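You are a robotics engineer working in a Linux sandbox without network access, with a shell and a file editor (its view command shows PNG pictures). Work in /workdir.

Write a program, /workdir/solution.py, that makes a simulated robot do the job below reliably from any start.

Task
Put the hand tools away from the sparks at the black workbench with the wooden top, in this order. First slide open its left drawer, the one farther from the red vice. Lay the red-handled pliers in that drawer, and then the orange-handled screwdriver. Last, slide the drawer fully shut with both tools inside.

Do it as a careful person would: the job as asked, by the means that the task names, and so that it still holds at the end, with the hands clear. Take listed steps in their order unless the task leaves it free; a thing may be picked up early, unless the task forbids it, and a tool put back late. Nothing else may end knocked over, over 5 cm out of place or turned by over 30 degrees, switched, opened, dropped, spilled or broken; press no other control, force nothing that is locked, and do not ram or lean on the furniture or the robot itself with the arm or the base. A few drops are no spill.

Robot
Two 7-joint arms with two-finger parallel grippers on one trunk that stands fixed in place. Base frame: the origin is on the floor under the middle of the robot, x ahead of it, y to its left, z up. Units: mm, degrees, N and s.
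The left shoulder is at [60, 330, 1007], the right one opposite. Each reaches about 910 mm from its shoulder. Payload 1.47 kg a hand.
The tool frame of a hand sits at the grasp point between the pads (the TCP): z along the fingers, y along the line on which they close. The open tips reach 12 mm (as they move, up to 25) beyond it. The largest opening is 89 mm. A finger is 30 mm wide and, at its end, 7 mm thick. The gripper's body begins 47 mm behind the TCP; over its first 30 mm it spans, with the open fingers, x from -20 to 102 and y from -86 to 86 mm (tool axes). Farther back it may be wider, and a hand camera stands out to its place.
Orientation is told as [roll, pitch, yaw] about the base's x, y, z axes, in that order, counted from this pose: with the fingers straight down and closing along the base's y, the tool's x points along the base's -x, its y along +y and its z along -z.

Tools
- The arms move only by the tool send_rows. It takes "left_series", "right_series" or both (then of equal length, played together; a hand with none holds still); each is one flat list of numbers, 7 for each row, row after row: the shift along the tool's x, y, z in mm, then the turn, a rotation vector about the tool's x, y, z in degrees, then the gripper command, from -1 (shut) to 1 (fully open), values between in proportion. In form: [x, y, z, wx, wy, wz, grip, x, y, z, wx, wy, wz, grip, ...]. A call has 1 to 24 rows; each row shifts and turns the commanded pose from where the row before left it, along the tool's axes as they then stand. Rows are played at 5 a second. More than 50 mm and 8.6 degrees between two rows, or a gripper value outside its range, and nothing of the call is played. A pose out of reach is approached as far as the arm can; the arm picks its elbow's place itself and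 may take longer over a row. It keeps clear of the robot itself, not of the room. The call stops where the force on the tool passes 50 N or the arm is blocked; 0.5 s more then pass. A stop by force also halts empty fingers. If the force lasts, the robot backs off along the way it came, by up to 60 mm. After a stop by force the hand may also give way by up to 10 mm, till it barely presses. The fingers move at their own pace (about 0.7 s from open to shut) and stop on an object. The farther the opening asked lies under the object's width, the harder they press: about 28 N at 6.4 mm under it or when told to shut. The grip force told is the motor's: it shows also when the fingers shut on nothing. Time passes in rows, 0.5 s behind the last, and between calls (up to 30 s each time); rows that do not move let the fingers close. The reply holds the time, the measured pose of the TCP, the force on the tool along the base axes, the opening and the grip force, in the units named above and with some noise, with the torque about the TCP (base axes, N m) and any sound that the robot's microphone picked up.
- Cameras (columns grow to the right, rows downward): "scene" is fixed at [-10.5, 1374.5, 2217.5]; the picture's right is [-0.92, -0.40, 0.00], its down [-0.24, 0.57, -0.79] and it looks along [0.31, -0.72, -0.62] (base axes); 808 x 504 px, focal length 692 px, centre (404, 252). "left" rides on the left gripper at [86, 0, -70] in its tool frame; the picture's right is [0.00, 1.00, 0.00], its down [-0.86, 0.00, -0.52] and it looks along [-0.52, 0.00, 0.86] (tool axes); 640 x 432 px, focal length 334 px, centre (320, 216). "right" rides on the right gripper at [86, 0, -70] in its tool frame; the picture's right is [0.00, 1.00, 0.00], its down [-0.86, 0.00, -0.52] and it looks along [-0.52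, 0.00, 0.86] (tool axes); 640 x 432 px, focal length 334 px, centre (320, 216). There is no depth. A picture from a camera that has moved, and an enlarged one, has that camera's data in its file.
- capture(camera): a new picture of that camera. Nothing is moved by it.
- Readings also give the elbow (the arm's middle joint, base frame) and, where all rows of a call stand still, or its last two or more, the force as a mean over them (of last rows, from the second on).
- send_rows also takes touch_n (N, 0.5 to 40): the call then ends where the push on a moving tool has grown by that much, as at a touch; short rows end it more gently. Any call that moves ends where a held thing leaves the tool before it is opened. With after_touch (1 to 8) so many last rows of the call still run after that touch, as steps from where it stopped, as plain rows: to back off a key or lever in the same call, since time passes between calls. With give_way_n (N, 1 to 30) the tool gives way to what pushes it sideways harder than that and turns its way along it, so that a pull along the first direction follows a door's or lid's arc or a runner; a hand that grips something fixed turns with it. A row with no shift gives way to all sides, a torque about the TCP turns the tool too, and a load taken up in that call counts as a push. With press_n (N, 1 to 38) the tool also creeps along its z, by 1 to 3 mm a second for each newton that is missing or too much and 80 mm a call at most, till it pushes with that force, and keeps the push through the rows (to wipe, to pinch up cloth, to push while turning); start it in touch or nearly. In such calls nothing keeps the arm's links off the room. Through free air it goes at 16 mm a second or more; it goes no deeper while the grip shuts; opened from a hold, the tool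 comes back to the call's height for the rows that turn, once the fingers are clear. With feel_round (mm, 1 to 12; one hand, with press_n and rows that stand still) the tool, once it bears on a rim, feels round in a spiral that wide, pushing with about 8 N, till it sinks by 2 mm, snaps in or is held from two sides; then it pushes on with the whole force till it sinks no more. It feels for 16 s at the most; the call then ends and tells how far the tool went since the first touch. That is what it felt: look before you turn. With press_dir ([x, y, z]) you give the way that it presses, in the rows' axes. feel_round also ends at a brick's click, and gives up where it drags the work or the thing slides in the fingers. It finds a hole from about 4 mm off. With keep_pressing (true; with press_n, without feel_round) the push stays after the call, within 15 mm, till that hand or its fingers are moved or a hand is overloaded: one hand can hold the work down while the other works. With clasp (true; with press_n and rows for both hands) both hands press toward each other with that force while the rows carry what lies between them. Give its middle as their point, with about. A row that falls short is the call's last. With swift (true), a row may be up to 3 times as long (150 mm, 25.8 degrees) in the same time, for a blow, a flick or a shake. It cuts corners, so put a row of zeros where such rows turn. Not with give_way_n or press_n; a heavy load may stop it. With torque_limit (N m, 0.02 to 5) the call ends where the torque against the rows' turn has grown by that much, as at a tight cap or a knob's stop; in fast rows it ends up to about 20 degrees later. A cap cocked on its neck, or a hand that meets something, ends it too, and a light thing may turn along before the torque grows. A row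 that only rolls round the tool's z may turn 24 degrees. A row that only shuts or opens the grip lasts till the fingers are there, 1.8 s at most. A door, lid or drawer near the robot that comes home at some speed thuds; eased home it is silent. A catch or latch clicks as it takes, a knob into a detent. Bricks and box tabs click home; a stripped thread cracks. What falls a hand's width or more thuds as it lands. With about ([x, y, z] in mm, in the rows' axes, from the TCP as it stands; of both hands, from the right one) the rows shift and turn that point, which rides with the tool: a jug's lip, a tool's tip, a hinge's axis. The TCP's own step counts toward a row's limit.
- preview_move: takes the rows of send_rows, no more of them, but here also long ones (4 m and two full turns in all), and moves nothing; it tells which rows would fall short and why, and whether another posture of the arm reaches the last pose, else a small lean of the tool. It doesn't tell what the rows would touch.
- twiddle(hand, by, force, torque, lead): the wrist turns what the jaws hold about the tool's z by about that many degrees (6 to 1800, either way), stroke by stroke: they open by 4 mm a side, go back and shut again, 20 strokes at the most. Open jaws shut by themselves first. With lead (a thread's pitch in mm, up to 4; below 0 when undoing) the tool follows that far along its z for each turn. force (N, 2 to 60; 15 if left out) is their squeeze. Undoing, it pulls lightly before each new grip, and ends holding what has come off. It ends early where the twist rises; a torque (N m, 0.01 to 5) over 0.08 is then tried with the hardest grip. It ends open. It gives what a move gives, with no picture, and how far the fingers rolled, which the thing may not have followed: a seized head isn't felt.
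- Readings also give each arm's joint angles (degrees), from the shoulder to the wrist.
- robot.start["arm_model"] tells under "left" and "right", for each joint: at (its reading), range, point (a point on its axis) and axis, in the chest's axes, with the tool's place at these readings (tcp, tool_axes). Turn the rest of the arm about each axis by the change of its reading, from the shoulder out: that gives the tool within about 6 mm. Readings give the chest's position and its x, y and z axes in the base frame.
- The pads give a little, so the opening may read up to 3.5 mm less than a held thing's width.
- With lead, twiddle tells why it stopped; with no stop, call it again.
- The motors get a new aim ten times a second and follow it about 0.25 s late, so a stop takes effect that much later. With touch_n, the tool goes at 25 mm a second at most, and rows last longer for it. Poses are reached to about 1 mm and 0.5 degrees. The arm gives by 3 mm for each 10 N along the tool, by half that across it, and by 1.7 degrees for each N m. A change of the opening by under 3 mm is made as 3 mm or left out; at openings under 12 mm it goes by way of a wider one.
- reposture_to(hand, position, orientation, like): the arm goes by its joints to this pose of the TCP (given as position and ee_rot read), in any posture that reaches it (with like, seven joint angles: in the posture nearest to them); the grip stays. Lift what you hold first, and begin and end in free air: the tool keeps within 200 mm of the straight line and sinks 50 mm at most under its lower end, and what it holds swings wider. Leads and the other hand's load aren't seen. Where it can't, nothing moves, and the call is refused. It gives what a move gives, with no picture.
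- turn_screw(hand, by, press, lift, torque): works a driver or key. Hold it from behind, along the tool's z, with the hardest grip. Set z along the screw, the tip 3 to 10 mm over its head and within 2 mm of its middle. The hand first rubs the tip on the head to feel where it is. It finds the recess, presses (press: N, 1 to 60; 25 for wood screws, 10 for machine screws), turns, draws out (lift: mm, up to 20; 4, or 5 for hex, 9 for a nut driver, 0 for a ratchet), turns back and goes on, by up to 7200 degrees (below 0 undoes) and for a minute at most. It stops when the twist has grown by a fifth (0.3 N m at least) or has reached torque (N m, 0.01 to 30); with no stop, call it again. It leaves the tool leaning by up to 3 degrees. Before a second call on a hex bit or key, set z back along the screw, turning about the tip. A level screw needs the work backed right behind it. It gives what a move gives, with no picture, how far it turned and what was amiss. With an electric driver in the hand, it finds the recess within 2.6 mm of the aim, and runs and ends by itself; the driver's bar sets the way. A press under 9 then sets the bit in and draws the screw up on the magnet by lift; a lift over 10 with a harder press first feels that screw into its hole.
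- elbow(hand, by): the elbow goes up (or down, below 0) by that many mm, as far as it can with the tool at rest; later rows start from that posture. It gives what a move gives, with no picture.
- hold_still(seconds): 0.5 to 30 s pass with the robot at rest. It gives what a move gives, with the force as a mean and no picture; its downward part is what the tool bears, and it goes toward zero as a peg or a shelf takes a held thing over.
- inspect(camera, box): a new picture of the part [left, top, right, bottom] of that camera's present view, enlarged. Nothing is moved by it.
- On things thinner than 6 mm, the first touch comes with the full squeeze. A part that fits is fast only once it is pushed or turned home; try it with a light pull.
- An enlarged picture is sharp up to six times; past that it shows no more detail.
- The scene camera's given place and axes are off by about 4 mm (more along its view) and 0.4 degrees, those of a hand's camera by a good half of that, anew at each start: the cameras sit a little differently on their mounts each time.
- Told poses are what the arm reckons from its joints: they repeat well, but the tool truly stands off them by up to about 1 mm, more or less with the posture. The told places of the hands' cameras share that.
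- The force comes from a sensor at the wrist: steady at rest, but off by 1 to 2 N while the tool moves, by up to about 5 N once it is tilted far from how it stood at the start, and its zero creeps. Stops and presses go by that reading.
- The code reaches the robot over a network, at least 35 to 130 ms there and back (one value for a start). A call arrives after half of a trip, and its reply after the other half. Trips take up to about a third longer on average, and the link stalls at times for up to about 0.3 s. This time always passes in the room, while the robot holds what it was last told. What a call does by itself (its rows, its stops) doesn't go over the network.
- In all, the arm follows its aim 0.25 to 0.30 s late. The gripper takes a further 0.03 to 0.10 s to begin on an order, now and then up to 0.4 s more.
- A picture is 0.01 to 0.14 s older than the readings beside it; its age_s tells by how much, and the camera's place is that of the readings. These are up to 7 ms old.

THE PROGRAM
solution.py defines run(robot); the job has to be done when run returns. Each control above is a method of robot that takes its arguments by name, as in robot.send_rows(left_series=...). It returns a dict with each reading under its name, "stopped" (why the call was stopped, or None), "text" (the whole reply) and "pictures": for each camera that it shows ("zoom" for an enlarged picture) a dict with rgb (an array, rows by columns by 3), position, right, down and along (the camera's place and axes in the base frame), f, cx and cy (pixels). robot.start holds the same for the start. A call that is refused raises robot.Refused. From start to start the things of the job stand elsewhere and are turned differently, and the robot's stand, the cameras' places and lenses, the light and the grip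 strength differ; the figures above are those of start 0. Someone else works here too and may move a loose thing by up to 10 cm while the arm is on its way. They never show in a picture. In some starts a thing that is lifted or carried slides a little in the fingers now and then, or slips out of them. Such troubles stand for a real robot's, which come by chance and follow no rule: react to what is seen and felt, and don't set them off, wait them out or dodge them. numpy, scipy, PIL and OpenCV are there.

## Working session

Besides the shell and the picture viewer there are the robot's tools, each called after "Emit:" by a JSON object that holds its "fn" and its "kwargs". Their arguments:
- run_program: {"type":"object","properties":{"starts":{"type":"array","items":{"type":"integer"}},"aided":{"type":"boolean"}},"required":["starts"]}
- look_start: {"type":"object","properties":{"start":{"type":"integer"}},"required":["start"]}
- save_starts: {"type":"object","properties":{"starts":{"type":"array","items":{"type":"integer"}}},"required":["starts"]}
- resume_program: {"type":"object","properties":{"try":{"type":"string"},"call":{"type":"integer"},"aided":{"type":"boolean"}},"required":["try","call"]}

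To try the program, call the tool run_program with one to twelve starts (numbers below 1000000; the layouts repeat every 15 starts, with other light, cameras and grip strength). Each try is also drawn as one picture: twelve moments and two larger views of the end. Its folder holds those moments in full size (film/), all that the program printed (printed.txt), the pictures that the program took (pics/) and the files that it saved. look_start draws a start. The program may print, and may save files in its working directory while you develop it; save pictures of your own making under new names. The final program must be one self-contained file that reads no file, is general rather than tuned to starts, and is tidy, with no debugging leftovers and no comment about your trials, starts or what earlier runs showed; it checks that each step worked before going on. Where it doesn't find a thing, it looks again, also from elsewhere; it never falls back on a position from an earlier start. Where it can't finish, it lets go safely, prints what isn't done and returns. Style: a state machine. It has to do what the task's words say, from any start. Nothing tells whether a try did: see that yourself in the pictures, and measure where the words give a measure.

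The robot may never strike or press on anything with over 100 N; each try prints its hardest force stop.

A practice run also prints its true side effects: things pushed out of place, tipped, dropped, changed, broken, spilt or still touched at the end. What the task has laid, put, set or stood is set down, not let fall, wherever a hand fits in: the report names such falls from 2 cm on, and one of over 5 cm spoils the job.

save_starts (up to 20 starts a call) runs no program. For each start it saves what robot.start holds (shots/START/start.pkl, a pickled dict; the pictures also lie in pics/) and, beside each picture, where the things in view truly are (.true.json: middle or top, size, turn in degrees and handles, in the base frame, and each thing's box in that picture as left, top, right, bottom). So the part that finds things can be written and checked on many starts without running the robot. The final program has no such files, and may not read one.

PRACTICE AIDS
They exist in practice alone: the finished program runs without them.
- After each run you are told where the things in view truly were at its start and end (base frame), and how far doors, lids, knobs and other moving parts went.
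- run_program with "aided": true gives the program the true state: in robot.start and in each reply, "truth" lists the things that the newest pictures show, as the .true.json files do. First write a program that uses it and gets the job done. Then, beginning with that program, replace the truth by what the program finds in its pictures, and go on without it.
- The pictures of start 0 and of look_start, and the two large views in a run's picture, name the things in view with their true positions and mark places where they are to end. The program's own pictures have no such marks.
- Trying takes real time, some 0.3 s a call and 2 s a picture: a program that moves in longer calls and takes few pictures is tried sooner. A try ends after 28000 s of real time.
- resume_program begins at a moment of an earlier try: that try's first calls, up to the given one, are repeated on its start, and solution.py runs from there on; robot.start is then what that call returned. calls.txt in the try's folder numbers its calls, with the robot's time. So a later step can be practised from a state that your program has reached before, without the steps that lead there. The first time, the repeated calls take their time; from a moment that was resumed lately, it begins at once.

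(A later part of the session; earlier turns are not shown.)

```bash
cd /workdir && cat src/c_vision.py
```

```text
# ---------------------------------------------------------------- seeing

def patch(xs, ys, z=0.0):
    return np.array([[x, y, z] for x in xs for y in ys], float)


def mirrored(points):
    points = np.array(points, float)
    return np.vstack([points, points * [1, -1, 1]])


def colour_ratios(rgb):
    """How much redder than green, and greener than blue, each pixel is."""
    level = np.log(rgb + 8.0)
    return level[..., 0] - level[..., 1], level[..., 1] - level[..., 2]


def colour_cast(picture):
    """A camera's tint, taken from the greyest large part of a picture of the room."""
    rgb = cv2.GaussianBlur(picture["rgb"].astype(np.float32), (0, 0), 2)
    u, v = colour_ratios(rgb[(rgb.min(axis=2) > 50) & (rgb.max(axis=2) < 245)])
    grey = (u + v > np.percentile(u + v, 5)) & (u + v < np.percentile(u + v, 30))
    return float(np.median(u[grey])), float(np.median(v[grey]))


class View:
    """A picture as maps of how red, orange, wooden ... each pixel is; NaN where the robot hides the room."""

    def __init__(self, picture, cast, balls, hand=None):
        self.position = np.array(picture["position"], float)
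        self.axes = np.array([picture["right"], picture["down"], picture["along"]], float)
        self.focal, self.centre = picture["f"], np.array([picture["cx"], picture["cy"]])
        rgb = cv2.GaussianBlur(picture["rgb"].astype(np.float32), (0, 0), 0.7)
        u, v = colour_ratios(rgb)
        u, v = u - cast[0], v - cast[1]
        light = np.log(rgb.mean(axis=2) + 20)
        lit = ramp(rgb[..., 0], 35, 60)
        warm = cv2.GaussianBlur(u + v, (0, 0), 1.2)
        burnt = rgb[..., 0] > 0.94 * np.percentile(rgb[..., 0], 99)
        around = cv2.medianBlur(np.ascontiguousarray(picture["rgb"]), 51).astype(np.float32)
        self.maps = {
            "red": ramp(u - 0.8 * np.maximum(v, 0), 0.25, 0.45) * lit,
            "orange": ramp(u, 0.2, 0.33) * ramp(v, 0.18, 0.3) * lit,
            "dull": ramp(rgb.max(axis=2), 170, 120) * ramp(u + v, 0.3, 0.15),
            "wood": np.where(burnt & (warm < 0.18), np.nan,
                             ramp(warm, 0.11, 0.18) * ramp(warm, 0.6, 0.45) * ramp(rgb[..., 0], 60, 90)),
            "odd": ramp(np.abs(np.log((rgb + 20) / (around + 20))).sum(axis=2)
                        + 3 * np.abs(v + cast[1] - colour_ratios(around)[1]), 0.3, 0.8),
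            "glint": ramp(light - cv2.morphologyEx(light, cv2.MORPH_OPEN, np.ones((13, 13))), 0.12, 0.55),
            "light": light,
        }
        self.hidden = self._robot_mask(rgb.shape[:2], balls, hand)
        for name, values in self.maps.items():
            self.maps[name] = np.pad(np.where(self.hidden, np.nan, values).astype(np.float32), 1,
                                     constant_values=np.nan)

    def _robot_mask(self, shape, balls, hand):
        mask = np.zeros(shape, np.uint8)
        pixels, depths = self.project(balls[:, :3])
        for pixel, depth, ball in zip(pixels, depths, balls):
            if depth > 2 * ball[3]:
                radius = self.focal * ball[3] * np.linalg.norm(ball[:3] - self.position) / depth ** 2
                cv2.circle(mask, tuple(int(c) for c in pixel), int(1.1 * radius), 1, -1)
        if hand is not None:
            pose, opening = hand
            inner, tip = opening / 2 - 2, tip_reach(opening) + 1
            blocks = [((-16, 15), (inner, inner + 12), (tip - 45, tip)),
                      ((-16, 15), (inner, inner + 22), (tip - 70, tip - 38))]
            for side, block in itertools.product((-1, 1), blocks):
                corners = np.array(list(itertools.product(*block))) * [1, side, 1]
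                hull = cv2.convexHull(self.project(corners @ pose.R.T + pose.p)[0].astype(np.int32))
                cv2.fillConvexPoly(mask, hull, 1)
        return mask > 0

    def project(self, points):
        local = (points - self.position) @ self.axes.T
        depth = np.maximum(local[..., 2], 1e-3)
        return self.centre + self.focal * local[..., :2] / depth[..., None], depth

    def read(self, name, points):
        """A map's values where these points of the room show."""
        values = self.maps[name]
        pixels = self.project(points)[0] + 1
        return values[np.clip(pixels[..., 1], 0, values.shape[0] - 1).astype(int),
                      np.clip(pixels[..., 0], 0, values.shape[1] - 1).astype(int)]


def mean_seen(values, least):
    """The mean of the last axis without its NaNs; if under the share least is seen, it fades to zero."""
    return np.nansum(values, axis=-1) / np.maximum(np.isfinite(values).sum(axis=-1), least * values.shape[-1])


def scores_at(view, looks, origins, yaw):
    """How well a model, a list of (map, points, weight), suits the picture at each of these origins."""
    R = turn(UP, yaw)
    return sum(weight * mean_seen(view.read(name, origins[:, None] + points @ R.T), 0.6)
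               for name, points, weight in looks)


def best_match(view, looks, around, reach, step, swing, notch):
    """Try a model on a grid of places round a guess; the best score and place."""
    offsets = np.arange(-reach, reach + step / 2, step)
    origins = patch(offsets, offsets) + around.p
    best = (-np.inf, around)
    for yaw in around.yaw + np.arange(-swing, swing + notch / 2, notch):
        scores = scores_at(view, looks, origins, yaw)
        if scores.max() > best[0]:
            best = (scores.max(), Place(*origins[scores > scores.max() - 1e-3].mean(axis=0), wrap(yaw)))
    return best


Tool = namedtuple("Tool", "name colour area looks coloured_at ends grip_at axis_height width opening release rolls skews")
Fit = namedtuple("Fit", "score place tool")


def pliers(spread):
    """The pliers, nose towards +x, with each leg swung out by so many degrees about the hinge."""
    hinge = np.array([46.0, 0.0, 0.0])
    spine = [(-83, 20.5), (-72, 21), (-60, 21), (-48, 21), (-36, 20.3), (-24, 19.2), (-12, 17.8), (0, 16), (9, 15)]

    def legs(points):
        return mirrored((np.array(points, float) - hinge) @ turn(UP, -spread).T + hinge)

    looks = [("red", legs([[x, y + dy, 0] for x, y in spine for dy in (-3.5, 3.5)]), 1.0),
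             ("red", legs([[x, y + dy, 0] for x, y in spine for dy in (-11, 11)]), -0.6),
             ("red", legs(patch((-97, -92, 21, 26), (15, 20))), -0.3),
             ("odd", legs(patch(range(36, 85, 8), (-5,))), 0.15),
             ("odd", patch(range(-157, -108, 8), (-5, 5)), -0.15)]
    return Tool(name="pliers", colour="red", area=(500, 7000), looks=looks, coloured_at=-36.0, ends=(-88, 88),
                grip_at=spread - 4.0, axis_height=7.0, width=51.0, opening=min(89.0, 76.0 + 2 * spread),
                release=68.0, rolls=(0,), skews=(0, -12, 12, -24, 24))


def screwdriver():
    """The screwdriver, from its handle's middle with the tip towards +x."""
    looks = [("orange", patch((-47, -43, -39), (-10, -7, 7, 10), 5), 0.3),
             ("orange", patch((32, 37, 42, 47), (-8, -3, 3, 8), 5), 0.3),
             ("dull", patch(range(-30, 25, 6), (-11, 0, 11), 5), 0.35),
             ("orange", patch(range(-30, 25, 6), (0,), 10), -0.2),
             ("orange", patch((30, 32, 34), (-6, 0, 6), 5), 0.1),
             ("orange", patch((-34, -32, -30), (-6, 0, 6), 5), -0.1),
             ("orange", mirrored([[-44, 20, 0], [-58, 5, 0], [58, 7, 0], [34, 17, 0], [40, 17, 0], [46, 17, 0]]), -0.3),
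             ("odd", patch(range(60, 145, 8), (0,)), 0.15),
             ("odd", patch(range(-140, -55, 8), (0,)), -0.15)]
    return Tool(name="screwdriver", colour="orange", area=(80, 2500), looks=looks, coloured_at=0.0, ends=(-52, 151),
                grip_at=2.0, axis_height=15.5, width=32.0, opening=60.0, release=52.0,
                rolls=(0, -8, 8, -16, 16), skews=(0, -16, 16, -32, 32))


# The tools in the order of the task, each in all the shapes that it can take.
TOOLS = {"pliers": [pliers(spread) for spread in range(0, 19, 2)], "screwdriver": [screwdriver()]}

_BOW = [(0, 0), (0, 12), (1, 24), (2, 36), (4, 46), (9, 56), (20, 62), (32, 63)]
HANDLE_LOOKS = [("glint", mirrored([[x + dx, y, 0] for x, y in _BOW for dx in (-2.5, 0, 2.5)]), 1.0),
                ("glint", mirrored([[x + dx, y, 0] for x, y in _BOW[:5] for dx in (-14, 14)]), -0.7),
                ("glint", mirrored(patch((-3, 0, 3, 6), (80, 90))), -0.8)]


def best_fit(fits):
    return max((fit for fit in fits if fit), key=lambda fit: fit.score, default=None)


def refine_tool(view, shapes, guess, reach):
    """Fit a tool near a guess, either way round and in each of its shapes."""
    def fit(tools, places, *grid):
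        return best_fit(Fit(*best_match(view, tool.looks, place, *grid), tool) for tool in tools for place in places)

    _, rough, tool = fit(shapes[::3], [guess], reach, 5, 180, 8)
    flipped = Place(*rough.to_base([2 * tool.coloured_at, 0, 0]), rough.yaw + 180)
    return fit(shapes, [fit(shapes, [rough, flipped], 8, 2, 9, 3).place], 2, 1, 3, 1)


def find_tool(view, name, bench, xs, ys, surface):
    """Search a level area of the bench (ranges in its axes) for a tool; its fit, or None."""
    def in_area(fit):
        x, y, _ = bench.to_local(fit.place.to_base([tool.coloured_at, 0, 0]))
        return xs[0] < x < xs[1] and ys[0] < y < ys[1]

    step, tool = 3, TOOLS[name][0]
    if surface < TOP_Z:
        x, _, z = bench.to_local(view.position)
        xs = xs[0], min(xs[1], *(-x * (edge - surface) / (z - edge) for edge in (TOP_Z, UNDERSIDE_Z)))
    if xs[1] - xs[0] < 20:
        return None
    grid = np.broadcast_arrays(np.arange(*xs, step)[:, None], np.arange(*ys, step), surface + tool.axis_height)
    cells = bench.to_base(np.stack(grid, axis=-1))
    coloured = view.read(tool.colour, cells) > 0.5
    count, labels = cv2.connectedComponents(cv2.dilate(coloured.astype(np.uint8), np.ones((15, 15))))
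    blobs = [cells[coloured & (labels == label)] for label in range(1, count)]
    fits = [refine_tool(view, TOOLS[name], Place(*blob.mean(axis=0), 0.0), 55)
            for blob in sorted(blobs, key=len, reverse=True)[:8]
            if tool.area[0] < len(blob) * step ** 2 < tool.area[1]]
    return best_fit(fit for fit in fits if fit.score > 0.65 and in_area(fit))


def find_bench(views):
    """Fit the rectangle of the top to where all pictures show wood at its height; its score and the bench's axes."""
    step, half = 10, 2000
    line = np.arange(-half, half, step)
    cells = np.stack(np.broadcast_arrays(line[None], line[:, None], TOP_Z), axis=-1)
    wood = np.array([view.read("wood", cells) for view in views])
    seen = np.isfinite(wood).any(axis=0)
    evidence = (mean_seen(np.moveaxis(wood, 0, -1), 1e-3) + np.nan_to_num(wood, nan=1).min(axis=0) - 1) * seen
    depth, length = int(TOP_DEPTH / step), int((LEFT_END - RIGHT_END) / step)
    middle = half // step
    best = (-np.inf, None)
    for yaw in np.arange(-100, 100, 1.0):
        turned = cv2.warpAffine(evidence.astype(np.float32), cv2.getRotationMatrix2D((middle, middle), yaw, 1),
                                evidence.shape)
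        inside = cv2.boxFilter(turned, -1, (depth, length), anchor=(0, 0), normalize=False)
        border = cv2.boxFilter(turned, -1, (depth + 12, length + 12), anchor=(6, 6), normalize=False) - inside
        scores = (inside - border)[:-length, middle + 20:middle + 120] / (depth * length)
        row, column = np.unravel_index(scores.argmax(), scores.shape)
        if scores.max() > best[0]:
            corner = np.array([column + 20 - 0.5, row - middle - 0.5, 0]) * step
            best = (scores.max(), Place(*(turn(UP, yaw) @ (corner - [0, RIGHT_END, 0])), yaw))
    return best


def find_front_edge(view, bench):
    """Fit the line where the top's wooden edge ends above the black drawer front; the corrected axes or None."""
    xs, ys = np.arange(-60, 90, 0.5), np.arange(-450, LEFT_END - 40, 6.0)
    light = view.read("light", bench.to_base(np.stack(np.broadcast_arrays(xs[None], ys[:, None], UNDERSIDE_Z), -1)))
    light = cv2.blur(light, (3, 1))
    rise = np.nan_to_num(np.minimum(light[:, 32:] - light[:, :-32], light[:, 22:-10] - light[:, 10:-22]))
    rows = np.flatnonzero(rise.max(axis=1) > 0.6)
    if len(rows) < 25:
        return None
    edge = np.array([xs[16:-16][rise[row] > 0.8 * rise[row].max()].mean() for row in rows])
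    ys = ys[rows]
    far = len(rows) // 2
    slope = np.median((edge[far:] - edge[:-far]) / (ys[far:] - ys[:-far]))
    near = np.abs(edge - slope * ys - np.median(edge - slope * ys)) < 3
    if near.sum() < 25:
        return None
    slope, offset = np.polyfit(ys[near], edge[near], 1)
    return Place(*bench.to_base([offset, 0, 0]), bench.yaw - np.degrees(np.arctan(slope)))


def find_handle(view, bench, pulled, sideways=10):
    """The handle's middle in the bench's axes, or None. Away from the supposed travel it takes a clearer fit."""
    offsets = patch(range(-80, 81, 2), range(-sideways, sideways + 1, 2))
    places = offsets + [BAR_X - pulled, 0, BAR_Z]
    scores = scores_at(view, HANDLE_LOOKS, bench.to_base(places), bench.yaw) - 0.2 * (np.abs(offsets[:, 0]) > 15)
    return places[scores > scores.max() - 0.02].mean(axis=0) if scores.max() > 0.25 else None
```

```bash
cd /workdir && cat src/d_plan.py src/e_rig.py
```

```text
# ---------------------------------------------------------------- planning

LOOKOUT = np.array([0.0, -35, 0, 95, 0, 60, 0])
# The robot's base plate, mast and head, as pairs of corners.
STAND = np.array([[[-160, -460, 0], [160, 460, 740]], [[-150, -45, 740], [-60, 45, 1420]],
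                  [[-150, -110, 1420], [20, 110, 1640]]], float)


def box_gap(balls, boxes):
    """The least distance between balls and boxes (pairs of corners)."""
    outside = np.maximum(boxes[:, 0] - balls[:, None, :3], balls[:, None, :3] - boxes[:, 1]).clip(min=0)
    return (np.linalg.norm(outside, axis=2) - balls[:, 3:]).min()


def ball_gap(first, second):
    return (np.linalg.norm(first[:, None, :3] - second[:, :3], axis=2) - first[:, 3:] - second[:, 3]).min()


def bench_boxes(pulled, headroom=0.0):
    """The bench in its own axes with the drawer pulled out so far, and headroom for the things on it."""
    face = FRONT_X - pulled
    return np.array([
        [[0, RIGHT_END, UNDERSIDE_Z], [TOP_DEPTH, LEFT_END, TOP_Z + headroom]],
        [[FRONT_X - 5, RIGHT_END, 0], [TOP_DEPTH, LEFT_END, UNDERSIDE_Z]],
        [[-130, RIGHT_END + 70, 760], [180, VICE_Y, 1080]],
        [[TOP_DEPTH, -3000, 0], [TOP_DEPTH + 500, 3000, 3000]],
        [[face, -DRAWER_HALF, 730], [face + FRONT_THICKNESS, DRAWER_HALF, DRAWER_RIM_Z]],
        [[face, DRAWER_INNER_HALF, 730], [FRONT_X, DRAWER_HALF, DRAWER_RIM_Z]],
        [[face, -DRAWER_HALF, 730], [FRONT_X, -DRAWER_INNER_HALF, DRAWER_RIM_Z]],
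        [[face, -DRAWER_HALF, 730], [FRONT_X, DRAWER_HALF, DRAWER_FLOOR_Z + headroom]],
        [[BAR_X - pulled - 6, -70, BAR_Z - 7], [face, 70, BAR_Z + 7]]], float)


class Planner:
    """Plays an arm's moves through beforehand, against the bench, the robot's stand and the other arm."""

    def __init__(self, arm, bench, pulled, other_balls, margin):
        self.arm, self.bench, self.pulled, self.other, self.margin = arm, bench, pulled, other_balls, margin

    def postures(self, pose):
        """The postures for a pose in free air."""
        return [joints for joints in self.arm.postures(pose, self.margin) if self.clear(joints, 89, roaming=True)]

    def clear(self, joints, opening, roaming=False, pulled=None):
        """At work the fingers may meet the bench and the hand come near it; roaming, all keeps well off."""
        fingers, hand, forearm, upper = self.arm.outline(joints, opening)
        front = np.vstack([fingers, hand])
        moving = np.vstack([front, forearm])
        if (ball_gap(front, np.vstack([self.arm.post(), upper])) < 5 or box_gap(moving, STAND) < 10
                or ball_gap(np.vstack([moving, upper]), self.other) < 15):
            return False
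        if self.bench is None:
            return (front[:, 2] - front[:, 3]).min() > TOP_Z + 130
        balls = moving if roaming else np.vstack([hand, forearm])
        balls = np.c_[self.bench.to_local(balls[:, :3]), balls[:, 3]]
        boxes = bench_boxes(self.pulled if pulled is None else pulled, 60.0 if roaming else 0.0)
        return box_gap(balls, boxes) > (20 if roaming else 4)

    def trace(self, joints, poses, opening, pulled=None):
        """The joints after following straight legs through the poses, or None where that is not safe."""
        for pose in between(self.arm.forward(joints)[0], poses, 35, 12):
            after = self.arm.solve(pose, joints)
            if (after is None or np.abs(after - joints).max() > 30 or not self.arm.comfortable(after, self.margin)
                    or not self.clear(after, opening, pulled=pulled)):
                return None
            joints = after
        return joints

    def route(self, start, goal, opening):
        """Joint angles to pass through on a free way from start to goal, or None."""
        def raised(joints):
            return np.r_[joints[0], LOOKOUT[1:4], joints[4:]]

        def free(first, second):
            count = int(np.abs(second - first).max() / 3) + 2
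            return all(self.clear(joints, opening, roaming=np.abs(joints - start).max() > 6)
                       for joints in np.linspace(first, second, count)[1:])

        middle = raised((start + goal) / 2)
        scatter = np.random.default_rng(0).normal(size=(60, 7)) * [35, 20, 25, 25, 50, 35, 50]
        detours = np.clip(middle + scatter, self.arm.low + 10, self.arm.high - 10)
        options = [[], [middle], [raised(goal)], [raised(start)], [raised(start), raised(goal)]]
        for vias in options + [[detour] for detour in detours]:
            stops = [start] + vias + [goal]
            if all(free(first, second) for first, second in zip(stops, stops[1:])):
                return stops[1:]
        return None

    def viewpoints(self, mount, target, direction, distance):
        """Postures in which the hand camera, mounted so on the tool, looks along direction at the target."""
        across = heading(self.bench.yaw + 90)
        found = []
        for roll in (0, 180, 25, -25, 155, -155, 55, -55, 125, -125):
            right = turn(direction, roll) @ (across - direction * (across @ direction))
            right /= np.linalg.norm(right)
            camera = turn(right, -6) @ np.c_[right, np.cross(direction, right), direction]
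            R = camera @ mount.R.T
            pose = Pose(target - distance * direction - R @ mount.p, R)
            found += self.postures(pose)
            if found and roll in (180, -155):
                break
        return found


HANDLE_OPENING = 36.0
FLAT_TILT = 8.0
TILT_AT = 130.0
OPEN_ENOUGH = 245

HandleGrip = namedtuple("HandleGrip", "side slant tilt")


def handle_pose(bench, grip, pulled, tilt, back=0.0):
    """The fingers above and below the handle's bar, tilted down round it and slanted along it."""
    R = (turn(UP, bench.yaw) @ turn((0, 1, 0), tilt) @ turn(UP, grip.slant)
         @ np.array([[0, 0, 1], [grip.side, 0, 0], [0, grip.side, 0]], float))
    back += 2 + 0.1 * (tilt + abs(grip.slant))
    return Pose(bench.to_base([BAR_X - pulled, 0, BAR_Z]) - back * R[:, 2], R)


def handle_tilt(grip, pulled):
    """Under the top's overhang the hand has to lie flat; out in the open it may steepen."""
    return grip.tilt if pulled > TILT_AT else FLAT_TILT


def handle_approach(bench, grip, pulled):
    """Three poses: in free air, before the handle and at it."""
    tilt = handle_tilt(grip, pulled)
    above = handle_pose(bench, grip, pulled, max(tilt, 40), back=50)
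    room = np.clip(110 - pulled, 0, 70)
    return [shifted(above, (TOP_Z + 80 - above.p[2]) * UP - room * heading(bench.yaw)),
            handle_pose(bench, grip, pulled, tilt, back=50), handle_pose(bench, grip, pulled, tilt)]


def free_pulls(bench):
    """The travels, the longest first, that leave room for a hand in the drawer and keep it off the robot's stand."""
    def gap(pulled):
        face = bench.to_base(patch((FRONT_X - pulled,), np.linspace(-DRAWER_HALF, DRAWER_HALF, 30), 735))
        return box_gap(np.c_[face, np.zeros(len(face))], STAND)

    return [pulled for pulled in range(300, OPEN_ENOUGH, -10) if gap(pulled) > 8] or [OPEN_ENOUGH + 5]


def plan_stroke(planners, start, ends):
    """Ways to slide the drawer from start to one of ends, the best first: planner, first posture, grip and end."""
    for end, (tilt, slant) in itertools.product(ends, sorted(
            itertools.product((FLAT_TILT, 30, 50), (0, -15, 15, -30, 30)), key=lambda c: c[0] + abs(c[1]))):
        for planner, side in itertools.product(planners, (1, -1)):
            grip = HandleGrip(side, slant, tilt)
            for joints in planner.postures(handle_approach(planner.bench, grip, start)[0]):
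                if stroke_is_safe(planner, joints, grip, start, end):
                    yield planner, joints, grip, end


def stroke_is_safe(planner, joints, grip, start, end):
    bench = planner.bench
    first, last = handle_tilt(grip, start), handle_tilt(grip, end)
    stages = [(TILT_AT, first), (TILT_AT, last)] * (first != last) + [(end, last)]
    stroke = [handle_pose(bench, grip, *stage) for stage in stages]
    for poses, pulled in ((handle_approach(bench, grip, start), start), (stroke, 0.0),
                          (handle_approach(bench, grip, end)[::-1], end)):
        joints = planner.trace(joints, poses, HANDLE_OPENING, pulled)
        if joints is None:
            return False
    return True


HOVER_Z = TOP_Z + 125
CARRY_HEIGHT = 85.0
# A tool crosses the top's edge only this near to the drawer's middle.
OVER_DRAWER = 170.0
# Manners of carrying it, the best first: how far it keeps inside that edge till then, and how far it may be turned.
MANNERS = ((90, 130), (90, 330), (60, 330), (30, 330))

Grasp = namedtuple("Grasp", "facing skew pitch roll")
Carry = namedtuple("Carry", "slot swing early inside")


def tips_depth(R, opening):
    """How far the lowest corner of the finger tips lies below the TCP."""
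    corners = patch((-15, 15), (-opening / 2 - 7, opening / 2 + 7), tip_reach(opening))
    return -(corners @ R[2]).min()


def grasp_opening(tool, grasp):
    return min(89.0, tool.opening + 0.6 * abs(grasp.skew))


def grasp_pose(tool, place, grasp):
    """The fingers either side of a tool, their tips just clear of the top as they shut."""
    R = hand_down(place.yaw + grasp.facing + grasp.skew, grasp.pitch, grasp.roll)
    openings = np.linspace(tool.width, grasp_opening(tool, grasp), 4)
    z = TOP_Z + 0.5 + max(tips_depth(R, opening) for opening in openings)
    contact = R[:, 0] * -0.2 * grasp.pitch
    contact = contact + R[:, 2] * (TOP_Z + tool.axis_height - z - contact[2]) / R[2, 2]
    middle = place.to_base([tool.grip_at, 0, 0]) - contact
    return Pose(np.array([middle[0], middle[1], z]), R)


def as_gripped(tool, place, grasp):
    """Where a tool lies once the shutting fingers have squared it up."""
    yaw = place.yaw + grasp.skew
    return Place(*(place.to_base([tool.grip_at, 0, 0]) - tool.grip_at * heading(yaw)), yaw)


def draw_back(arm, point):
    """The step towards the shoulder that keeps a rising hand within reach."""
    outward = point - arm.shoulder
    return -np.clip(np.hypot(*outward[:2]) - 610, 0, 55) * heading(bearing(outward))


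def way_up(arm, pose):
    """The poses from a hand on the top or in the drawer up into free air."""
    back = draw_back(arm, pose.p)
    if pose.p[2] > TOP_Z:
        return [shifted(pose, max(0.0, HOVER_Z - pose.p[2]) * UP + back)]
    return [shifted(pose, (TOP_Z + 30 - pose.p[2]) * UP), shifted(pose, (HOVER_Z - pose.p[2]) * UP + back)]


def grasp_approach(arm, tool, place, grasp):
    """Three poses: in free air, with the finger tips just above the tool, and at the grasp."""
    pose = grasp_pose(tool, place, grasp)
    near = shifted(pose, (2 * tool.axis_height + 12) / pose.R[2, 2] * pose.R[:, 2])
    return way_up(arm, near) + [near, pose]


def carry_path(planner, tool, place, carry, held):
    """The poses from a grasp, over the top and then over the drawer only, down to the drawer's floor."""
    bench = planner.bench
    anchor = place.to_base([tool.grip_at, 0, 0]) * [1, 1, 0] + TOP_Z * UP
    start = bench.to_local(anchor)
    lifted = bench.to_local(anchor + CARRY_HEIGHT * UP + draw_back(planner.arm, anchor))
    if abs(lifted[1]) > OVER_DRAWER:
        lifted[0] = max(lifted[0], carry.inside)
    edge = np.array([min(lifted[0], carry.inside), np.clip(lifted[1], -OVER_DRAWER, OVER_DRAWER), lifted[2]])
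    slot = np.array([(FRONT_X + FRONT_THICKNESS - planner.pulled) / 2, carry.slot, lifted[2]])
    slot -= heading(place.yaw + carry.swing - bench.yaw) * (np.mean(tool.ends) - tool.grip_at)

    def pose_at(point, swing):
        R = turn(UP, swing)
        return Pose(bench.to_base(point) + R @ (held.p - anchor), R @ held.R)

    part_way = carry.early * carry.swing
    poses = [pose_at(start + 10 * UP, 0), pose_at(lifted, 0)]
    for first, second, swings in ((lifted, edge, (0, part_way)), (edge, slot, (part_way, carry.swing))):
        poses += [pose_at(first + part * (second - first), np.interp(part, (0, 1), swings))
                  for part in (0.25, 0.5, 0.75, 1)]
    return poses + [pose_at([slot[0], slot[1], DRAWER_FLOOR_Z], carry.swing)]


def plan_carry(planner, joints, tool, place, slots, manners=MANNERS):
    """The poses of a carry that the arm can make from the grasp that it has at these joints, or None."""
    arm = planner.arm
    held = arm.forward(joints)[0]
    square = [wrap(planner.bench.yaw + side - place.yaw) for side in (90, -90)]
    swings = sorted((abs(swing + lap) + 5 * abs(askew), swing + lap + askew)
                    for swing in square for lap in (-360, 0, 360) for askew in (0, -20, 20)
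                    if abs(joints[6] - arm.sense * (swing + lap)) < 230)
    for (inside, most), (effort, swing), slot in itertools.product(manners, swings, slots):
        if effort > most:
            continue
        paths = [carry_path(planner, tool, place, Carry(slot, swing, early, inside), held) for early in (1, 0.5, 0)]
        paths = [poses for poses in paths if all(arm.within_reach(pose) for pose in poses)]
        if paths and any(planner.clear(end, tool.release) for end in arm.postures(paths[0][-1], planner.margin)):
            for poses in paths:
                if planner.trace(joints, poses + way_up(arm, poses[-1]), tool.release) is not None:
                    return poses
    return None


def plan_pick(planners, tool, place, slots):
    """Ways to take a tool to the drawer, square grasps and plain carries first: planner, first posture and grasp."""
    def awkwardness(way):
        skew, pitch, roll, manner = way
        return abs(skew) + pitch + 2.5 * abs(roll) + 25 * MANNERS.index(manner)

    @functools.cache
    def approaches(planner, grasp):
        poses = grasp_approach(planner.arm, tool, place, grasp)
        firsts = planner.postures(poses[0]) if all(planner.arm.within_reach(pose) for pose in poses) else []
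        return [(first, planner.trace(first, poses, grasp_opening(tool, grasp))) for first in firsts]

    ways = sorted(itertools.product(tool.skews, range(0, 49, 8), tool.rolls, MANNERS), key=awkwardness)
    for (*style, manner), planner, facing in itertools.product(ways, planners, (0, 180)):
        grasp = Grasp(facing, *style)
        gripped = as_gripped(tool, place, grasp)
        for first, joints in approaches(planner, grasp):
            if joints is not None and plan_carry(planner, joints, tool, gripped, slots, [manner]):
                yield planner, first, grasp


def plan_rake(planners, tool, place):
    """Ways to draw a tool that lies too far off nearer with shut fingers: planner, first posture and poses."""
    middle = place.to_base([tool.grip_at, 0, 0]) * [1, 1, 0] + (TOP_Z + 3) * UP
    for pitch, planner in itertools.product(range(16, 65, 8), planners):
        outward = heading(bearing(middle - planner.arm.shoulder))
        across = heading(place.yaw + 90)
        across *= np.sign(across @ outward)
        stroke = min(60.0, planner.bench.to_local(middle)[0] - 55)
        R = hand_down(bearing(outward), pitch)
        gap = 10 + 2 * tool.axis_height * np.tan(np.radians(pitch))
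        behind = Pose(middle + (tool.opening / 2 - 12 + gap) * across - R @ [-15, 0, tip_reach(0)], R)
        end = shifted(behind, -(gap + stroke) * across)
        above = shifted(behind, (2 * tool.axis_height + 8) * UP)
        poses = way_up(planner.arm, above) + [above, behind, end, shifted(end, 8 * across + 20 * UP)]
        for first in planner.postures(poses[0]):
            if stroke > 10 and planner.trace(first, poses + way_up(planner.arm, poses[-1]), 0.0) is not None:
                yield planner, first, poses


# ---------------------------------------------------------------- driving the robot

LEVEL = np.diag([-1.0, 1.0, -1.0])


class Rig:
    """The robot's controls in terms of poses in the base frame, and its latest readings."""

    def __init__(self, robot):
        self.robot = robot
        self.readings = dict(robot.start)
        self.arms = [Arm(robot.start, name) for name in ("left", "right")]
        self.aims = {arm.name: self.pose(arm) for arm in self.arms}
        self.grips = {arm.name: self.opening(arm) for arm in self.arms}
        pictures = robot.start["pictures"]
        self.casts = {camera: colour_cast(picture) for camera, picture in pictures.items()}
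        self.mounts = {}
        for arm in self.arms:
            picture, tool = pictures[arm.name], self.pose(arm)
            self.mounts[arm.name] = Pose((picture["position"] - tool.p) @ tool.R,
                                         tool.R.T @ np.c_[picture["right"], picture["down"], picture["along"]])

    def pose(self, arm):
        turned = Rotation.from_euler("xyz", self.readings[arm.name + "_ee_rot"], degrees=True)
        return Pose(np.array(self.readings[arm.name + "_position"], float), turned.as_matrix() @ LEVEL)

    def joints(self, arm):
        return np.array(self.readings[arm.name + "_joint angles"], float)

    def opening(self, arm):
        return self.readings[arm.name + "_opening"]

    def lag(self, arm):
        return np.linalg.norm(self.pose(arm).p - self.aims[arm.name].p)

    def balls(self, arms):
        return np.vstack([balls for arm in arms
                          for balls in arm.outline(self.joints(arm), self.opening(arm)) + (arm.post(),)])

    def other(self, arm):
        return [each for each in self.arms if each is not arm]

    def view_of(self, camera, picture):
        carrier = next((arm for arm in self.arms if arm.name == camera), None)
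        hand = carrier and (self.pose(carrier), self.opening(carrier))
        return View(picture, self.casts[camera], self.balls(self.other(carrier)), hand)

    def look(self, camera):
        return self.view_of(camera, self.robot.capture(camera=camera)["pictures"][camera])

    def _command(self, control, **arguments):
        try:
            reply = control(**arguments)
        except self.robot.Refused as refusal:
            raise Trouble(f"the robot refused the move ({refusal})") from None
        self.readings.update(reply)
        return reply["stopped"] or ("out of reach" in reply["text"] and "the pose is out of reach")

    def _play(self, arm, rows, **options):
        grip = float(np.clip(self.grips[arm.name] / 44.5 - 1, -1, 1))
        series = [float(value) for row in rows for value in (*row, grip)]
        stopped = self._command(self.robot.send_rows, **{arm.name + "_series": series}, **options)
        if stopped:
            self.aims[arm.name] = self.pose(arm)
        return stopped

    def set_grip(self, arm, opening):
        self.grips[arm.name] = opening
        self._play(arm, [np.zeros(6)])

    def feel(self, arm, poses, step=5.0, swing=4.0, **options):
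        """Follow straight legs through the poses; why the arm stopped on the way, if it did."""
        path = between(self.aims[arm.name], poses, step, swing)
        for first in range(0, len(path), 24):
            rows = []
            for pose in path[first:first + 24]:
                aim = self.aims[arm.name]
                rows.append([*((pose.p - aim.p) @ aim.R),
                             *Rotation.from_matrix(aim.R.T @ pose.R).as_rotvec(degrees=True)])
                self.aims[arm.name] = pose
            stopped = self._play(arm, rows, **options)
            if stopped:
                return stopped
        return None

    def move(self, arm, poses, step=30.0, swing=7.0, **options):
        """As feel, where nothing is expected to be in the way."""
        stopped = self.feel(arm, poses, step, swing, **options)
        if stopped or self.lag(arm) > 12:
            self.aims[arm.name] = self.pose(arm)
            raise Trouble(stopped or "the hand fell short of its aim")

    def reposture(self, arm, goal):
        """Go straight in the joints, in stretches short enough for the tool not to swing wide."""
        start = self.joints(arm)
        count = int(np.ceil((np.abs(goal - start) / [50, 35, 50, 45, 70, 60, 150]).max()))
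        for joints in np.linspace(start, goal, count + 1)[1:]:
            pose = arm.forward(joints)[0]
            orientation = Rotation.from_matrix(pose.R @ LEVEL).as_euler("xyz", degrees=True)
            stopped = self._command(self.robot.reposture_to, hand=arm.name, position=pose.p.tolist(),
                                    orientation=orientation.tolist(), like=joints.tolist())
            self.aims[arm.name] = pose
            if stopped or self.lag(arm) > 12:
                self.aims[arm.name] = self.pose(arm)
                raise Trouble(stopped or "the arm did not arrive")
```

```bash
cd /workdir && cat src/f_job.py
```

```text
# ---------------------------------------------------------------- the job

SLOTS = (-125.0, 125.0)
MOST_STATES, MOST_TROUBLES = 200, 15

# Ways to look at a point: (lean from straight down towards the bench, turn to the bench's left).
FROM_THE_FRONT = ((45, 0), (40, 20), (40, -20), (55, 0), (35, 0))
FROM_ABOVE = ((10, 0), (18, 40), (18, -40), (0, 0), (45, 0), (45, 40), (45, -40))


class Job:
    """The state machine. Each state is a method that returns the next one, or None at the end."""

    def __init__(self, robot):
        self.rig = Rig(robot)
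        self.arm = None            # the arm at work
        self.bench = None          # the bench's axes
        self.located = False       # whether they have been fixed from close by
        self.pulled = 0.0          # how far the drawer is out
        self.handle_grip = None    # set while the hand is at the handle
        self.tool = self.place = self.grasp = None
        self.carry = None          # the way to the drawer, set while a tool is held
        self.lifted = set()        # names of the tools that have left the top
        self.inside = {}           # places of the tools seen in the drawer, by name
        self.opened = self.home = self.shut = False
        self.troubles = Counter()

    def run(self):
        state = self.survey
        for _ in range(MOST_STATES):
            try:
                state = state()
            except Trouble as trouble:
                print(f"{state.__name__}: {trouble}")
                self.troubles[state.__name__] += 1
                state = self.recover if sum(self.troubles.values()) < MOST_TROUBLES else None
            if state is None:
                break
        self.finish()

    # ---- getting about

    def planner(self, arm):
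        """For moves from where the arms are now."""
        return Planner(arm, self.bench, self.pulled, self.rig.balls(self.rig.other(arm)), margin=3)

    def lookout(self, arm, aside=0.0):
        """A raised posture from which the hand camera overlooks this arm's half of the bench."""
        towards = bearing(self.bench.to_base([250, 300 * arm.side - 200, 0]) - arm.shoulder) if self.bench else 0.0
        return np.r_[arm.sense * (towards + aside), LOOKOUT[1:]]

    def planners(self, target):
        """For planning ahead with room to spare: one for each arm, the nearer first, the other at its lookout."""
        def parked(arm):
            return np.vstack(arm.outline(self.lookout(arm), 89) + (arm.post(),))

        arms = sorted(self.rig.arms, key=lambda arm: np.linalg.norm(arm.shoulder - target))
        return [Planner(arm, self.bench, self.pulled, parked(*self.rig.other(arm)), margin=7) for arm in arms]

    def travel(self, arm, goal):
        if np.abs(self.rig.joints(arm) - goal).max() > 1.5:
            stops = self.planner(arm).route(self.rig.joints(arm), goal, self.rig.opening(arm))
            if stops is None:
                raise Trouble("no free way for the arm")
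            for stop in stops:
                self.rig.reposture(arm, stop)

    def park(self):
        for arm in sorted(self.rig.arms, key=lambda arm: arm is not self.arm):
            self.travel(arm, self.lookout(arm))

    def begin(self, plans):
        """Take an arm to the first posture of the first plan that it can get to; that plan, or None."""
        for plan in itertools.islice(plans, 6):
            arm, joints = plan[0].arm, plan[1]
            other, = self.rig.other(arm)
            try:
                if np.abs(self.rig.joints(other) - self.lookout(other)).max() > 10:
                    self.travel(other, self.lookout(other))
                self.travel(arm, joints)
            except Trouble:
                continue
            self.arm = arm
            return plan
        return None

    def views_of(self, point, angles, distance):
        """Hand camera pictures of a point in the bench's axes, from one angle after the other."""
        def effort(plan):
            arm, joints = plan[0].arm, plan[1]
            return np.abs(joints - self.rig.joints(arm)).sum() + 150 * (arm is not self.arm)

        target = self.bench.to_base(point)
        for lean, slant in angles:
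            direction = turn(UP, self.bench.yaw + slant) @ turn((0, 1, 0), -lean) @ -UP
            plans = [(planner, joints) for planner in self.planners(target)
                     for joints in planner.viewpoints(self.rig.mounts[planner.arm.name], target, direction, distance)]
            if self.begin(sorted(plans, key=effort)):
                self.rig.set_grip(self.arm, 89.0)
                yield self.rig.look(self.arm.name)

    # ---- finding the bench and its drawer

    def survey(self):
        rig = self.rig
        views = [rig.look(camera) for camera in rig.casts]
        score, bench = find_bench(views)
        self.bench = bench if score > 0.35 else None
        for aside, enough in ((0, 0.65), (-35, 0.55), (35, 0.35)):
            for arm in rig.arms:
                self.travel(arm, self.lookout(arm, aside))
            views += [rig.look(camera) for camera in rig.casts]
            score, bench = find_bench(views)
            if score > enough:
                self.bench = bench
                return self.find_drawer
        raise Trouble("the workbench is not to be seen")

    def find_drawer(self):
        """The top's front edge gives the drawer's way; the handle next to the top's left end is the one wanted."""
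        for view in self.views_of([BAR_X, 0, BAR_Z], FROM_THE_FRONT, 380):
            bench = find_front_edge(view, self.bench)
            handle = find_handle(view, bench, 0, sideways=100) if bench else None
            if handle is not None and abs(handle[0] - BAR_X) < 15:
                self.bench = Place(*bench.to_base([(handle[0] - BAR_X) / 2, handle[1], 0]), bench.yaw)
                self.located = True
                return self.open_drawer
        raise Trouble("the left drawer's handle is not to be seen")

    # ---- sliding the drawer

    def open_drawer(self):
        end = self.take_handle(free_pulls(self.bench))
        if self.pulled < 25:
            self.slide(25, step=3, force=36)    # out of its catch
        self.stroke(end)
        self.leave_handle()
        return self.check_open

    def check_open(self):
        """Look into the drawer: how far it is out and which tools lie in it decide what comes next."""
        handle = None
        for view in self.views_of([(FRONT_X - self.pulled) / 2, 0, DRAWER_FLOOR_Z], FROM_ABOVE, 440):
            if handle is None:
                handle = find_handle(view, self.bench, self.pulled)
            for name in self.lifted - set(self.inside):
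                fit = find_tool(view, name, self.bench, (FRONT_X - self.pulled, 250),
                                (-DRAWER_INNER_HALF, DRAWER_INNER_HALF), DRAWER_FLOOR_Z)
                if fit:
                    self.inside[name] = fit.place
                elif self.on_top(view, name) or self.on_top(self.rig.look("scene"), name):
                    self.lifted.remove(name)
            if handle is not None and self.lifted <= set(self.inside):
                break
        if handle is None:
            raise Trouble("the drawer's handle is not where it was left")
        if abs(BAR_X - handle[0] - self.pulled) > 15:
            self.pulled = BAR_X - handle[0]
        if len(self.inside) == len(TOOLS):
            return self.shut_drawer
        if self.pulled < OPEN_ENOUGH:
            return self.open_drawer
        self.opened = True
        return self.look_for_tool

    def shut_drawer(self):
        self.take_handle([0])
        if self.pulled > 20:
            self.stroke(20)
        self.home = self.slide(-20, step=2, force=20) and self.pulled < 7
        self.leave_handle()
        return self.check_shut

    def check_shut(self):
        """The drawer counts as shut if it was felt to come home and its handle is seen back under the top."""
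        for view in self.views_of([BAR_X - self.pulled, 0, BAR_Z], FROM_THE_FRONT, 380):
            handle = find_handle(view, find_front_edge(view, self.bench) or self.bench, self.pulled)
            if handle is None:
                continue
            self.pulled = max(0.0, BAR_X - handle[0])
            if len(self.inside) < len(TOOLS):
                return self.open_drawer
            self.shut = self.home and self.pulled < 10
            return None if self.shut else self.shut_drawer
        raise Trouble("the drawer's handle is not to be seen")

    def take_handle(self, ends):
        """Grip the handle in a way that serves for sliding the drawer to one of ends; that end."""
        plans = plan_stroke(self.planners(self.bench.to_base([-self.pulled, 0, BAR_Z])), self.pulled, ends)
        failures = self.troubles["open_drawer"] + self.troubles["shut_drawer"]
        plan = self.begin(itertools.islice(plans, failures % 3, None))
        if plan is None:
            raise Trouble("the handle is out of reach")
        _, _, self.handle_grip, end = plan
        _, before, at = handle_approach(self.bench, self.handle_grip, self.pulled)
        self.rig.set_grip(self.arm, HANDLE_OPENING)
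        self.rig.move(self.arm, [before], step=20)
        self.rig.feel(self.arm, [at], touch_n=6)
        self.close_on_handle()
        return end

    def close_on_handle(self):
        """Shut the fingers on the bar and let the hand rest where the bar has drawn it."""
        rig, arm = self.rig, self.arm
        rig.set_grip(arm, 0.0)
        if not 6 < rig.opening(arm) < 18:
            raise Trouble("the fingers did not close on the handle")
        rig.move(arm, [Pose(rig.pose(arm).p, rig.aims[arm.name].R)])

    def slide(self, travel, step, force):
        """Move the held handle along the runners to this travel. True if it met this force on the way."""
        rig, arm, inward = self.rig, self.arm, heading(self.bench.yaw)
        held = rig.pose(arm).p
        goal = Pose(held + (self.pulled - travel) * inward, rig.aims[arm.name].R)
        stopped = rig.feel(arm, [goal], step=step, touch_n=force)
        self.pulled -= (rig.pose(arm).p - held) @ inward
        if rig.opening(arm) < 6:
            raise Trouble("the handle slipped from the fingers")
        return bool(stopped) or rig.lag(arm) > 12

    def stroke(self, end):
        """Slide the drawer over the free part of its way, tilting the hand round the bar where that is planned."""
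        tilt = handle_tilt(self.handle_grip, self.pulled)
        if tilt != handle_tilt(self.handle_grip, end):
            self.stroke_to(TILT_AT)
            self.rig.set_grip(self.arm, 22.0)
            pose = handle_pose(self.bench, self.handle_grip, self.pulled, handle_tilt(self.handle_grip, end))
            self.rig.move(self.arm, [pose], swing=5)
            self.close_on_handle()
        self.stroke_to(end)

    def stroke_to(self, travel):
        if self.slide(travel, step=5, force=18):
            raise Trouble(f"the drawer sticks {self.pulled:.0f} mm out")

    def leave_handle(self):
        rig, arm = self.rig, self.arm
        above = handle_approach(self.bench, self.handle_grip, self.pulled)[0]
        rig.set_grip(arm, HANDLE_OPENING)
        here = rig.pose(arm)
        room = np.clip(self.bench.to_local(here.p)[0] - BAR_X + self.pulled + 50, 0, 50)
        rig.move(arm, [shifted(here, -room * here.R[:, 2])], step=12)
        self.handle_grip = None
        rig.move(arm, [above], step=20)

    # ---- putting a tool away

    def on_top(self, view, name):
        return find_tool(view, name, self.bench, (-40, TOP_DEPTH), (VICE_Y, LEFT_END + 20), TOP_Z)

    def look_for_tool(self):
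        """Find the first tool that is not in the drawer yet: from the lookouts, else along the bench."""
        name = next(name for name in TOOLS if name not in self.inside)
        self.park()
        fit = best_fit(self.on_top(self.rig.look(camera), name) for camera in self.rig.casts)
        for y in (-150, 150, -450, -750):
            fit = fit or best_fit(self.on_top(view, name) for view in self.views_of([200, y, TOP_Z], [(25, 0)], 420))
        if fit is None:
            raise Trouble(f"the {name} cannot be seen")
        _, self.place, self.tool = fit
        self.lifted.discard(name)
        return self.reach_for_tool

    def free_slots(self):
        """Where across the drawer the tool may be laid, the best place first."""
        def across(place):
            return self.bench.to_local(place.p)[1]

        if self.inside:
            return [max(SLOTS, key=lambda slot: min(abs(slot - across(place)) for place in self.inside.values()))]
        return sorted(SLOTS, key=lambda slot: abs(slot - across(self.place)))

    def sight_tool(self):
        """Find the tool anew with the working hand's camera: whether it lies as it was thought to, None if unseen."""
        x, y, _ = self.bench.to_local(self.place.p)
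        fit = find_tool(self.rig.look(self.arm.name), self.tool.name, self.bench,
                        (max(-40, x - 220), x + 220), (y - 220, y + 220), TOP_Z)
        if fit is None:
            return None
        same = (np.linalg.norm(fit.place.p - self.place.p) < 20 and abs(wrap(fit.place.yaw - self.place.yaw)) < 10
                and abs(fit.tool.grip_at - self.tool.grip_at) < 5)
        _, self.place, self.tool = fit
        return bool(same)

    def reach_for_tool(self):
        plans = plan_pick(self.planners(self.place.p), self.tool, self.place, self.free_slots())
        plan = self.begin(itertools.islice(plans, self.troubles["take_tool"] % 3, None))
        if plan is None:
            return self.rake_tool
        self.grasp = plan[2]
        self.rig.set_grip(self.arm, grasp_opening(self.tool, self.grasp))
        return self.check_tool

    def check_tool(self):
        return {True: self.take_tool, False: self.reach_for_tool, None: self.look_for_tool}[self.sight_tool()]

    def rake_tool(self):
        plan = self.begin(plan_rake(self.planners(self.place.p), self.tool, self.place))
        if plan is None:
            raise Trouble(f"the {self.tool.name} cannot be reached")
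        self.rig.set_grip(self.arm, 89.0)
        if self.sight_tool():
            _, above, *stroke = plan[2]
            self.rig.set_grip(self.arm, 0.0)
            self.rig.move(self.arm, [above], step=20)
            self.rig.move(self.arm, stroke, step=5, touch_n=10)
            self.rise()
        return self.look_for_tool

    def take_tool(self):
        """Come down to just above the tool, look a last time, and close the fingers on it."""
        rig, arm, grasp, planner = self.rig, self.arm, self.grasp, self.planner(self.arm)
        _, near, pose = grasp_approach(arm, self.tool, self.place, grasp)
        if planner.trace(rig.joints(arm), [near, pose], grasp_opening(self.tool, grasp)) is None:
            return self.reach_for_tool
        rig.move(arm, [near], step=5, touch_n=5)
        unmoved = self.sight_tool()
        if not unmoved:
            self.rise()
            return self.check_tool if unmoved is None else self.reach_for_tool
        tool = self.tool
        _, near, pose = grasp_approach(arm, tool, self.place, grasp)
        rig.move(arm, [near], step=5, touch_n=5)
        if rig.feel(arm, [pose], step=3, touch_n=3) and rig.pose(arm).p[2] > pose.p[2] + 3:
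            raise Trouble("the fingers met something on their way down")
        rig.set_grip(arm, 0.0)
        if not -12 < rig.opening(arm) - tool.width < 6:
            raise Trouble(f"the fingers did not close on the {tool.name}")
        self.carry = plan_carry(planner, rig.joints(arm), tool, as_gripped(tool, self.place, grasp), self.free_slots())
        if self.carry is None:
            raise Trouble(f"there is no way to the drawer with the {tool.name} held so")
        self.lifted.add(tool.name)
        return self.carry_tool

    def carry_tool(self):
        for poses, step in ((self.carry[:2], 12), (self.carry[2:-1], 22)):
            stopped = self.rig.feel(self.arm, poses, step=step, swing=7)
            self.check_hold()
            if stopped:
                raise Trouble(stopped)
        return self.lay_tool

    def lay_tool(self):
        rig, arm, rest = self.rig, self.arm, self.carry[-1]
        rig.feel(arm, [shifted(rest, 25 * UP)], step=5, touch_n=5)
        self.check_hold()
        self.set_down(rest.p[2])
        if rig.pose(arm).p[2] > rest.p[2] + 18:
            raise Trouble(f"the {self.tool.name} came down on something")
        self.let_go()
        return self.check_open

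    def check_hold(self):
        if self.rig.opening(self.arm) < self.tool.width - 20 or "left the tool" in self.rig.readings["text"]:
            self.carry = None
            raise Trouble(f"the {self.tool.name} slipped from the fingers")

    def set_down(self, rest_z):
        """Lower the held tool till it bears; one that hangs askew is pressed a little more to bring it level."""
        for push in (2.5, 6.0):
            here = self.rig.aims[self.arm.name]
            if here.p[2] > rest_z + 4:
                self.rig.feel(self.arm, [shifted(here, (rest_z - 3 - here.p[2]) * UP)], step=3, touch_n=push)
                self.check_hold()

    def put_back(self):
        """Take the held tool back along its way and set it down where it lay."""
        here = self.rig.pose(self.arm).p
        passed = np.argmin([np.linalg.norm(pose.p - here) for pose in self.carry[:-1]])
        self.rig.feel(self.arm, self.carry[passed::-1], step=12, swing=7)
        self.check_hold()
        self.set_down(self.carry[0].p[2] - 10)

    def let_go(self):
        self.rig.set_grip(self.arm, max(self.tool.release, self.rig.grips[self.arm.name]))
        self.carry = None
        self.rise()

    def rise(self):
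        rig, arm = self.rig, self.arm
        here = rig.aims[arm.name]
        rig.move(arm, [shifted(here, -15 * here.R[:, 2])], step=8)
        rig.move(arm, way_up(arm, rig.aims[arm.name]), step=25)

    # ---- getting out of trouble, and the end

    def free_hand(self):
        """Put down or let go of whatever is held and get the hand into free air."""
        if self.handle_grip:
            self.leave_handle()
        elif self.carry:
            self.put_back()
            self.let_go()
        elif self.tool and self.rig.pose(self.arm).p[2] < HOVER_Z - 10 and self.rig.pose(self.arm).R[2, 2] < -0.4:
            self.let_go()

    def recover(self):
        self.free_hand()
        if not self.located:
            return self.survey
        return self.check_open if self.pulled > 100 else self.check_shut

    def finish(self):
        try:
            self.free_hand()
            self.park()
        except Trouble as trouble:
            print(f"The arms could not be parked: {trouble}")
        undone = ["opening the drawer"] * (not self.opened) \
            + [f"laying the {name} in the drawer" for name in TOOLS if name not in self.inside] \
            + ["shutting the drawer"] * (not self.shut)
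        print(f"Not done: {', '.join(undone)}." if undone else "Both tools are in the left drawer, and it is shut.")


def run(robot):
    Job(robot).run()
```

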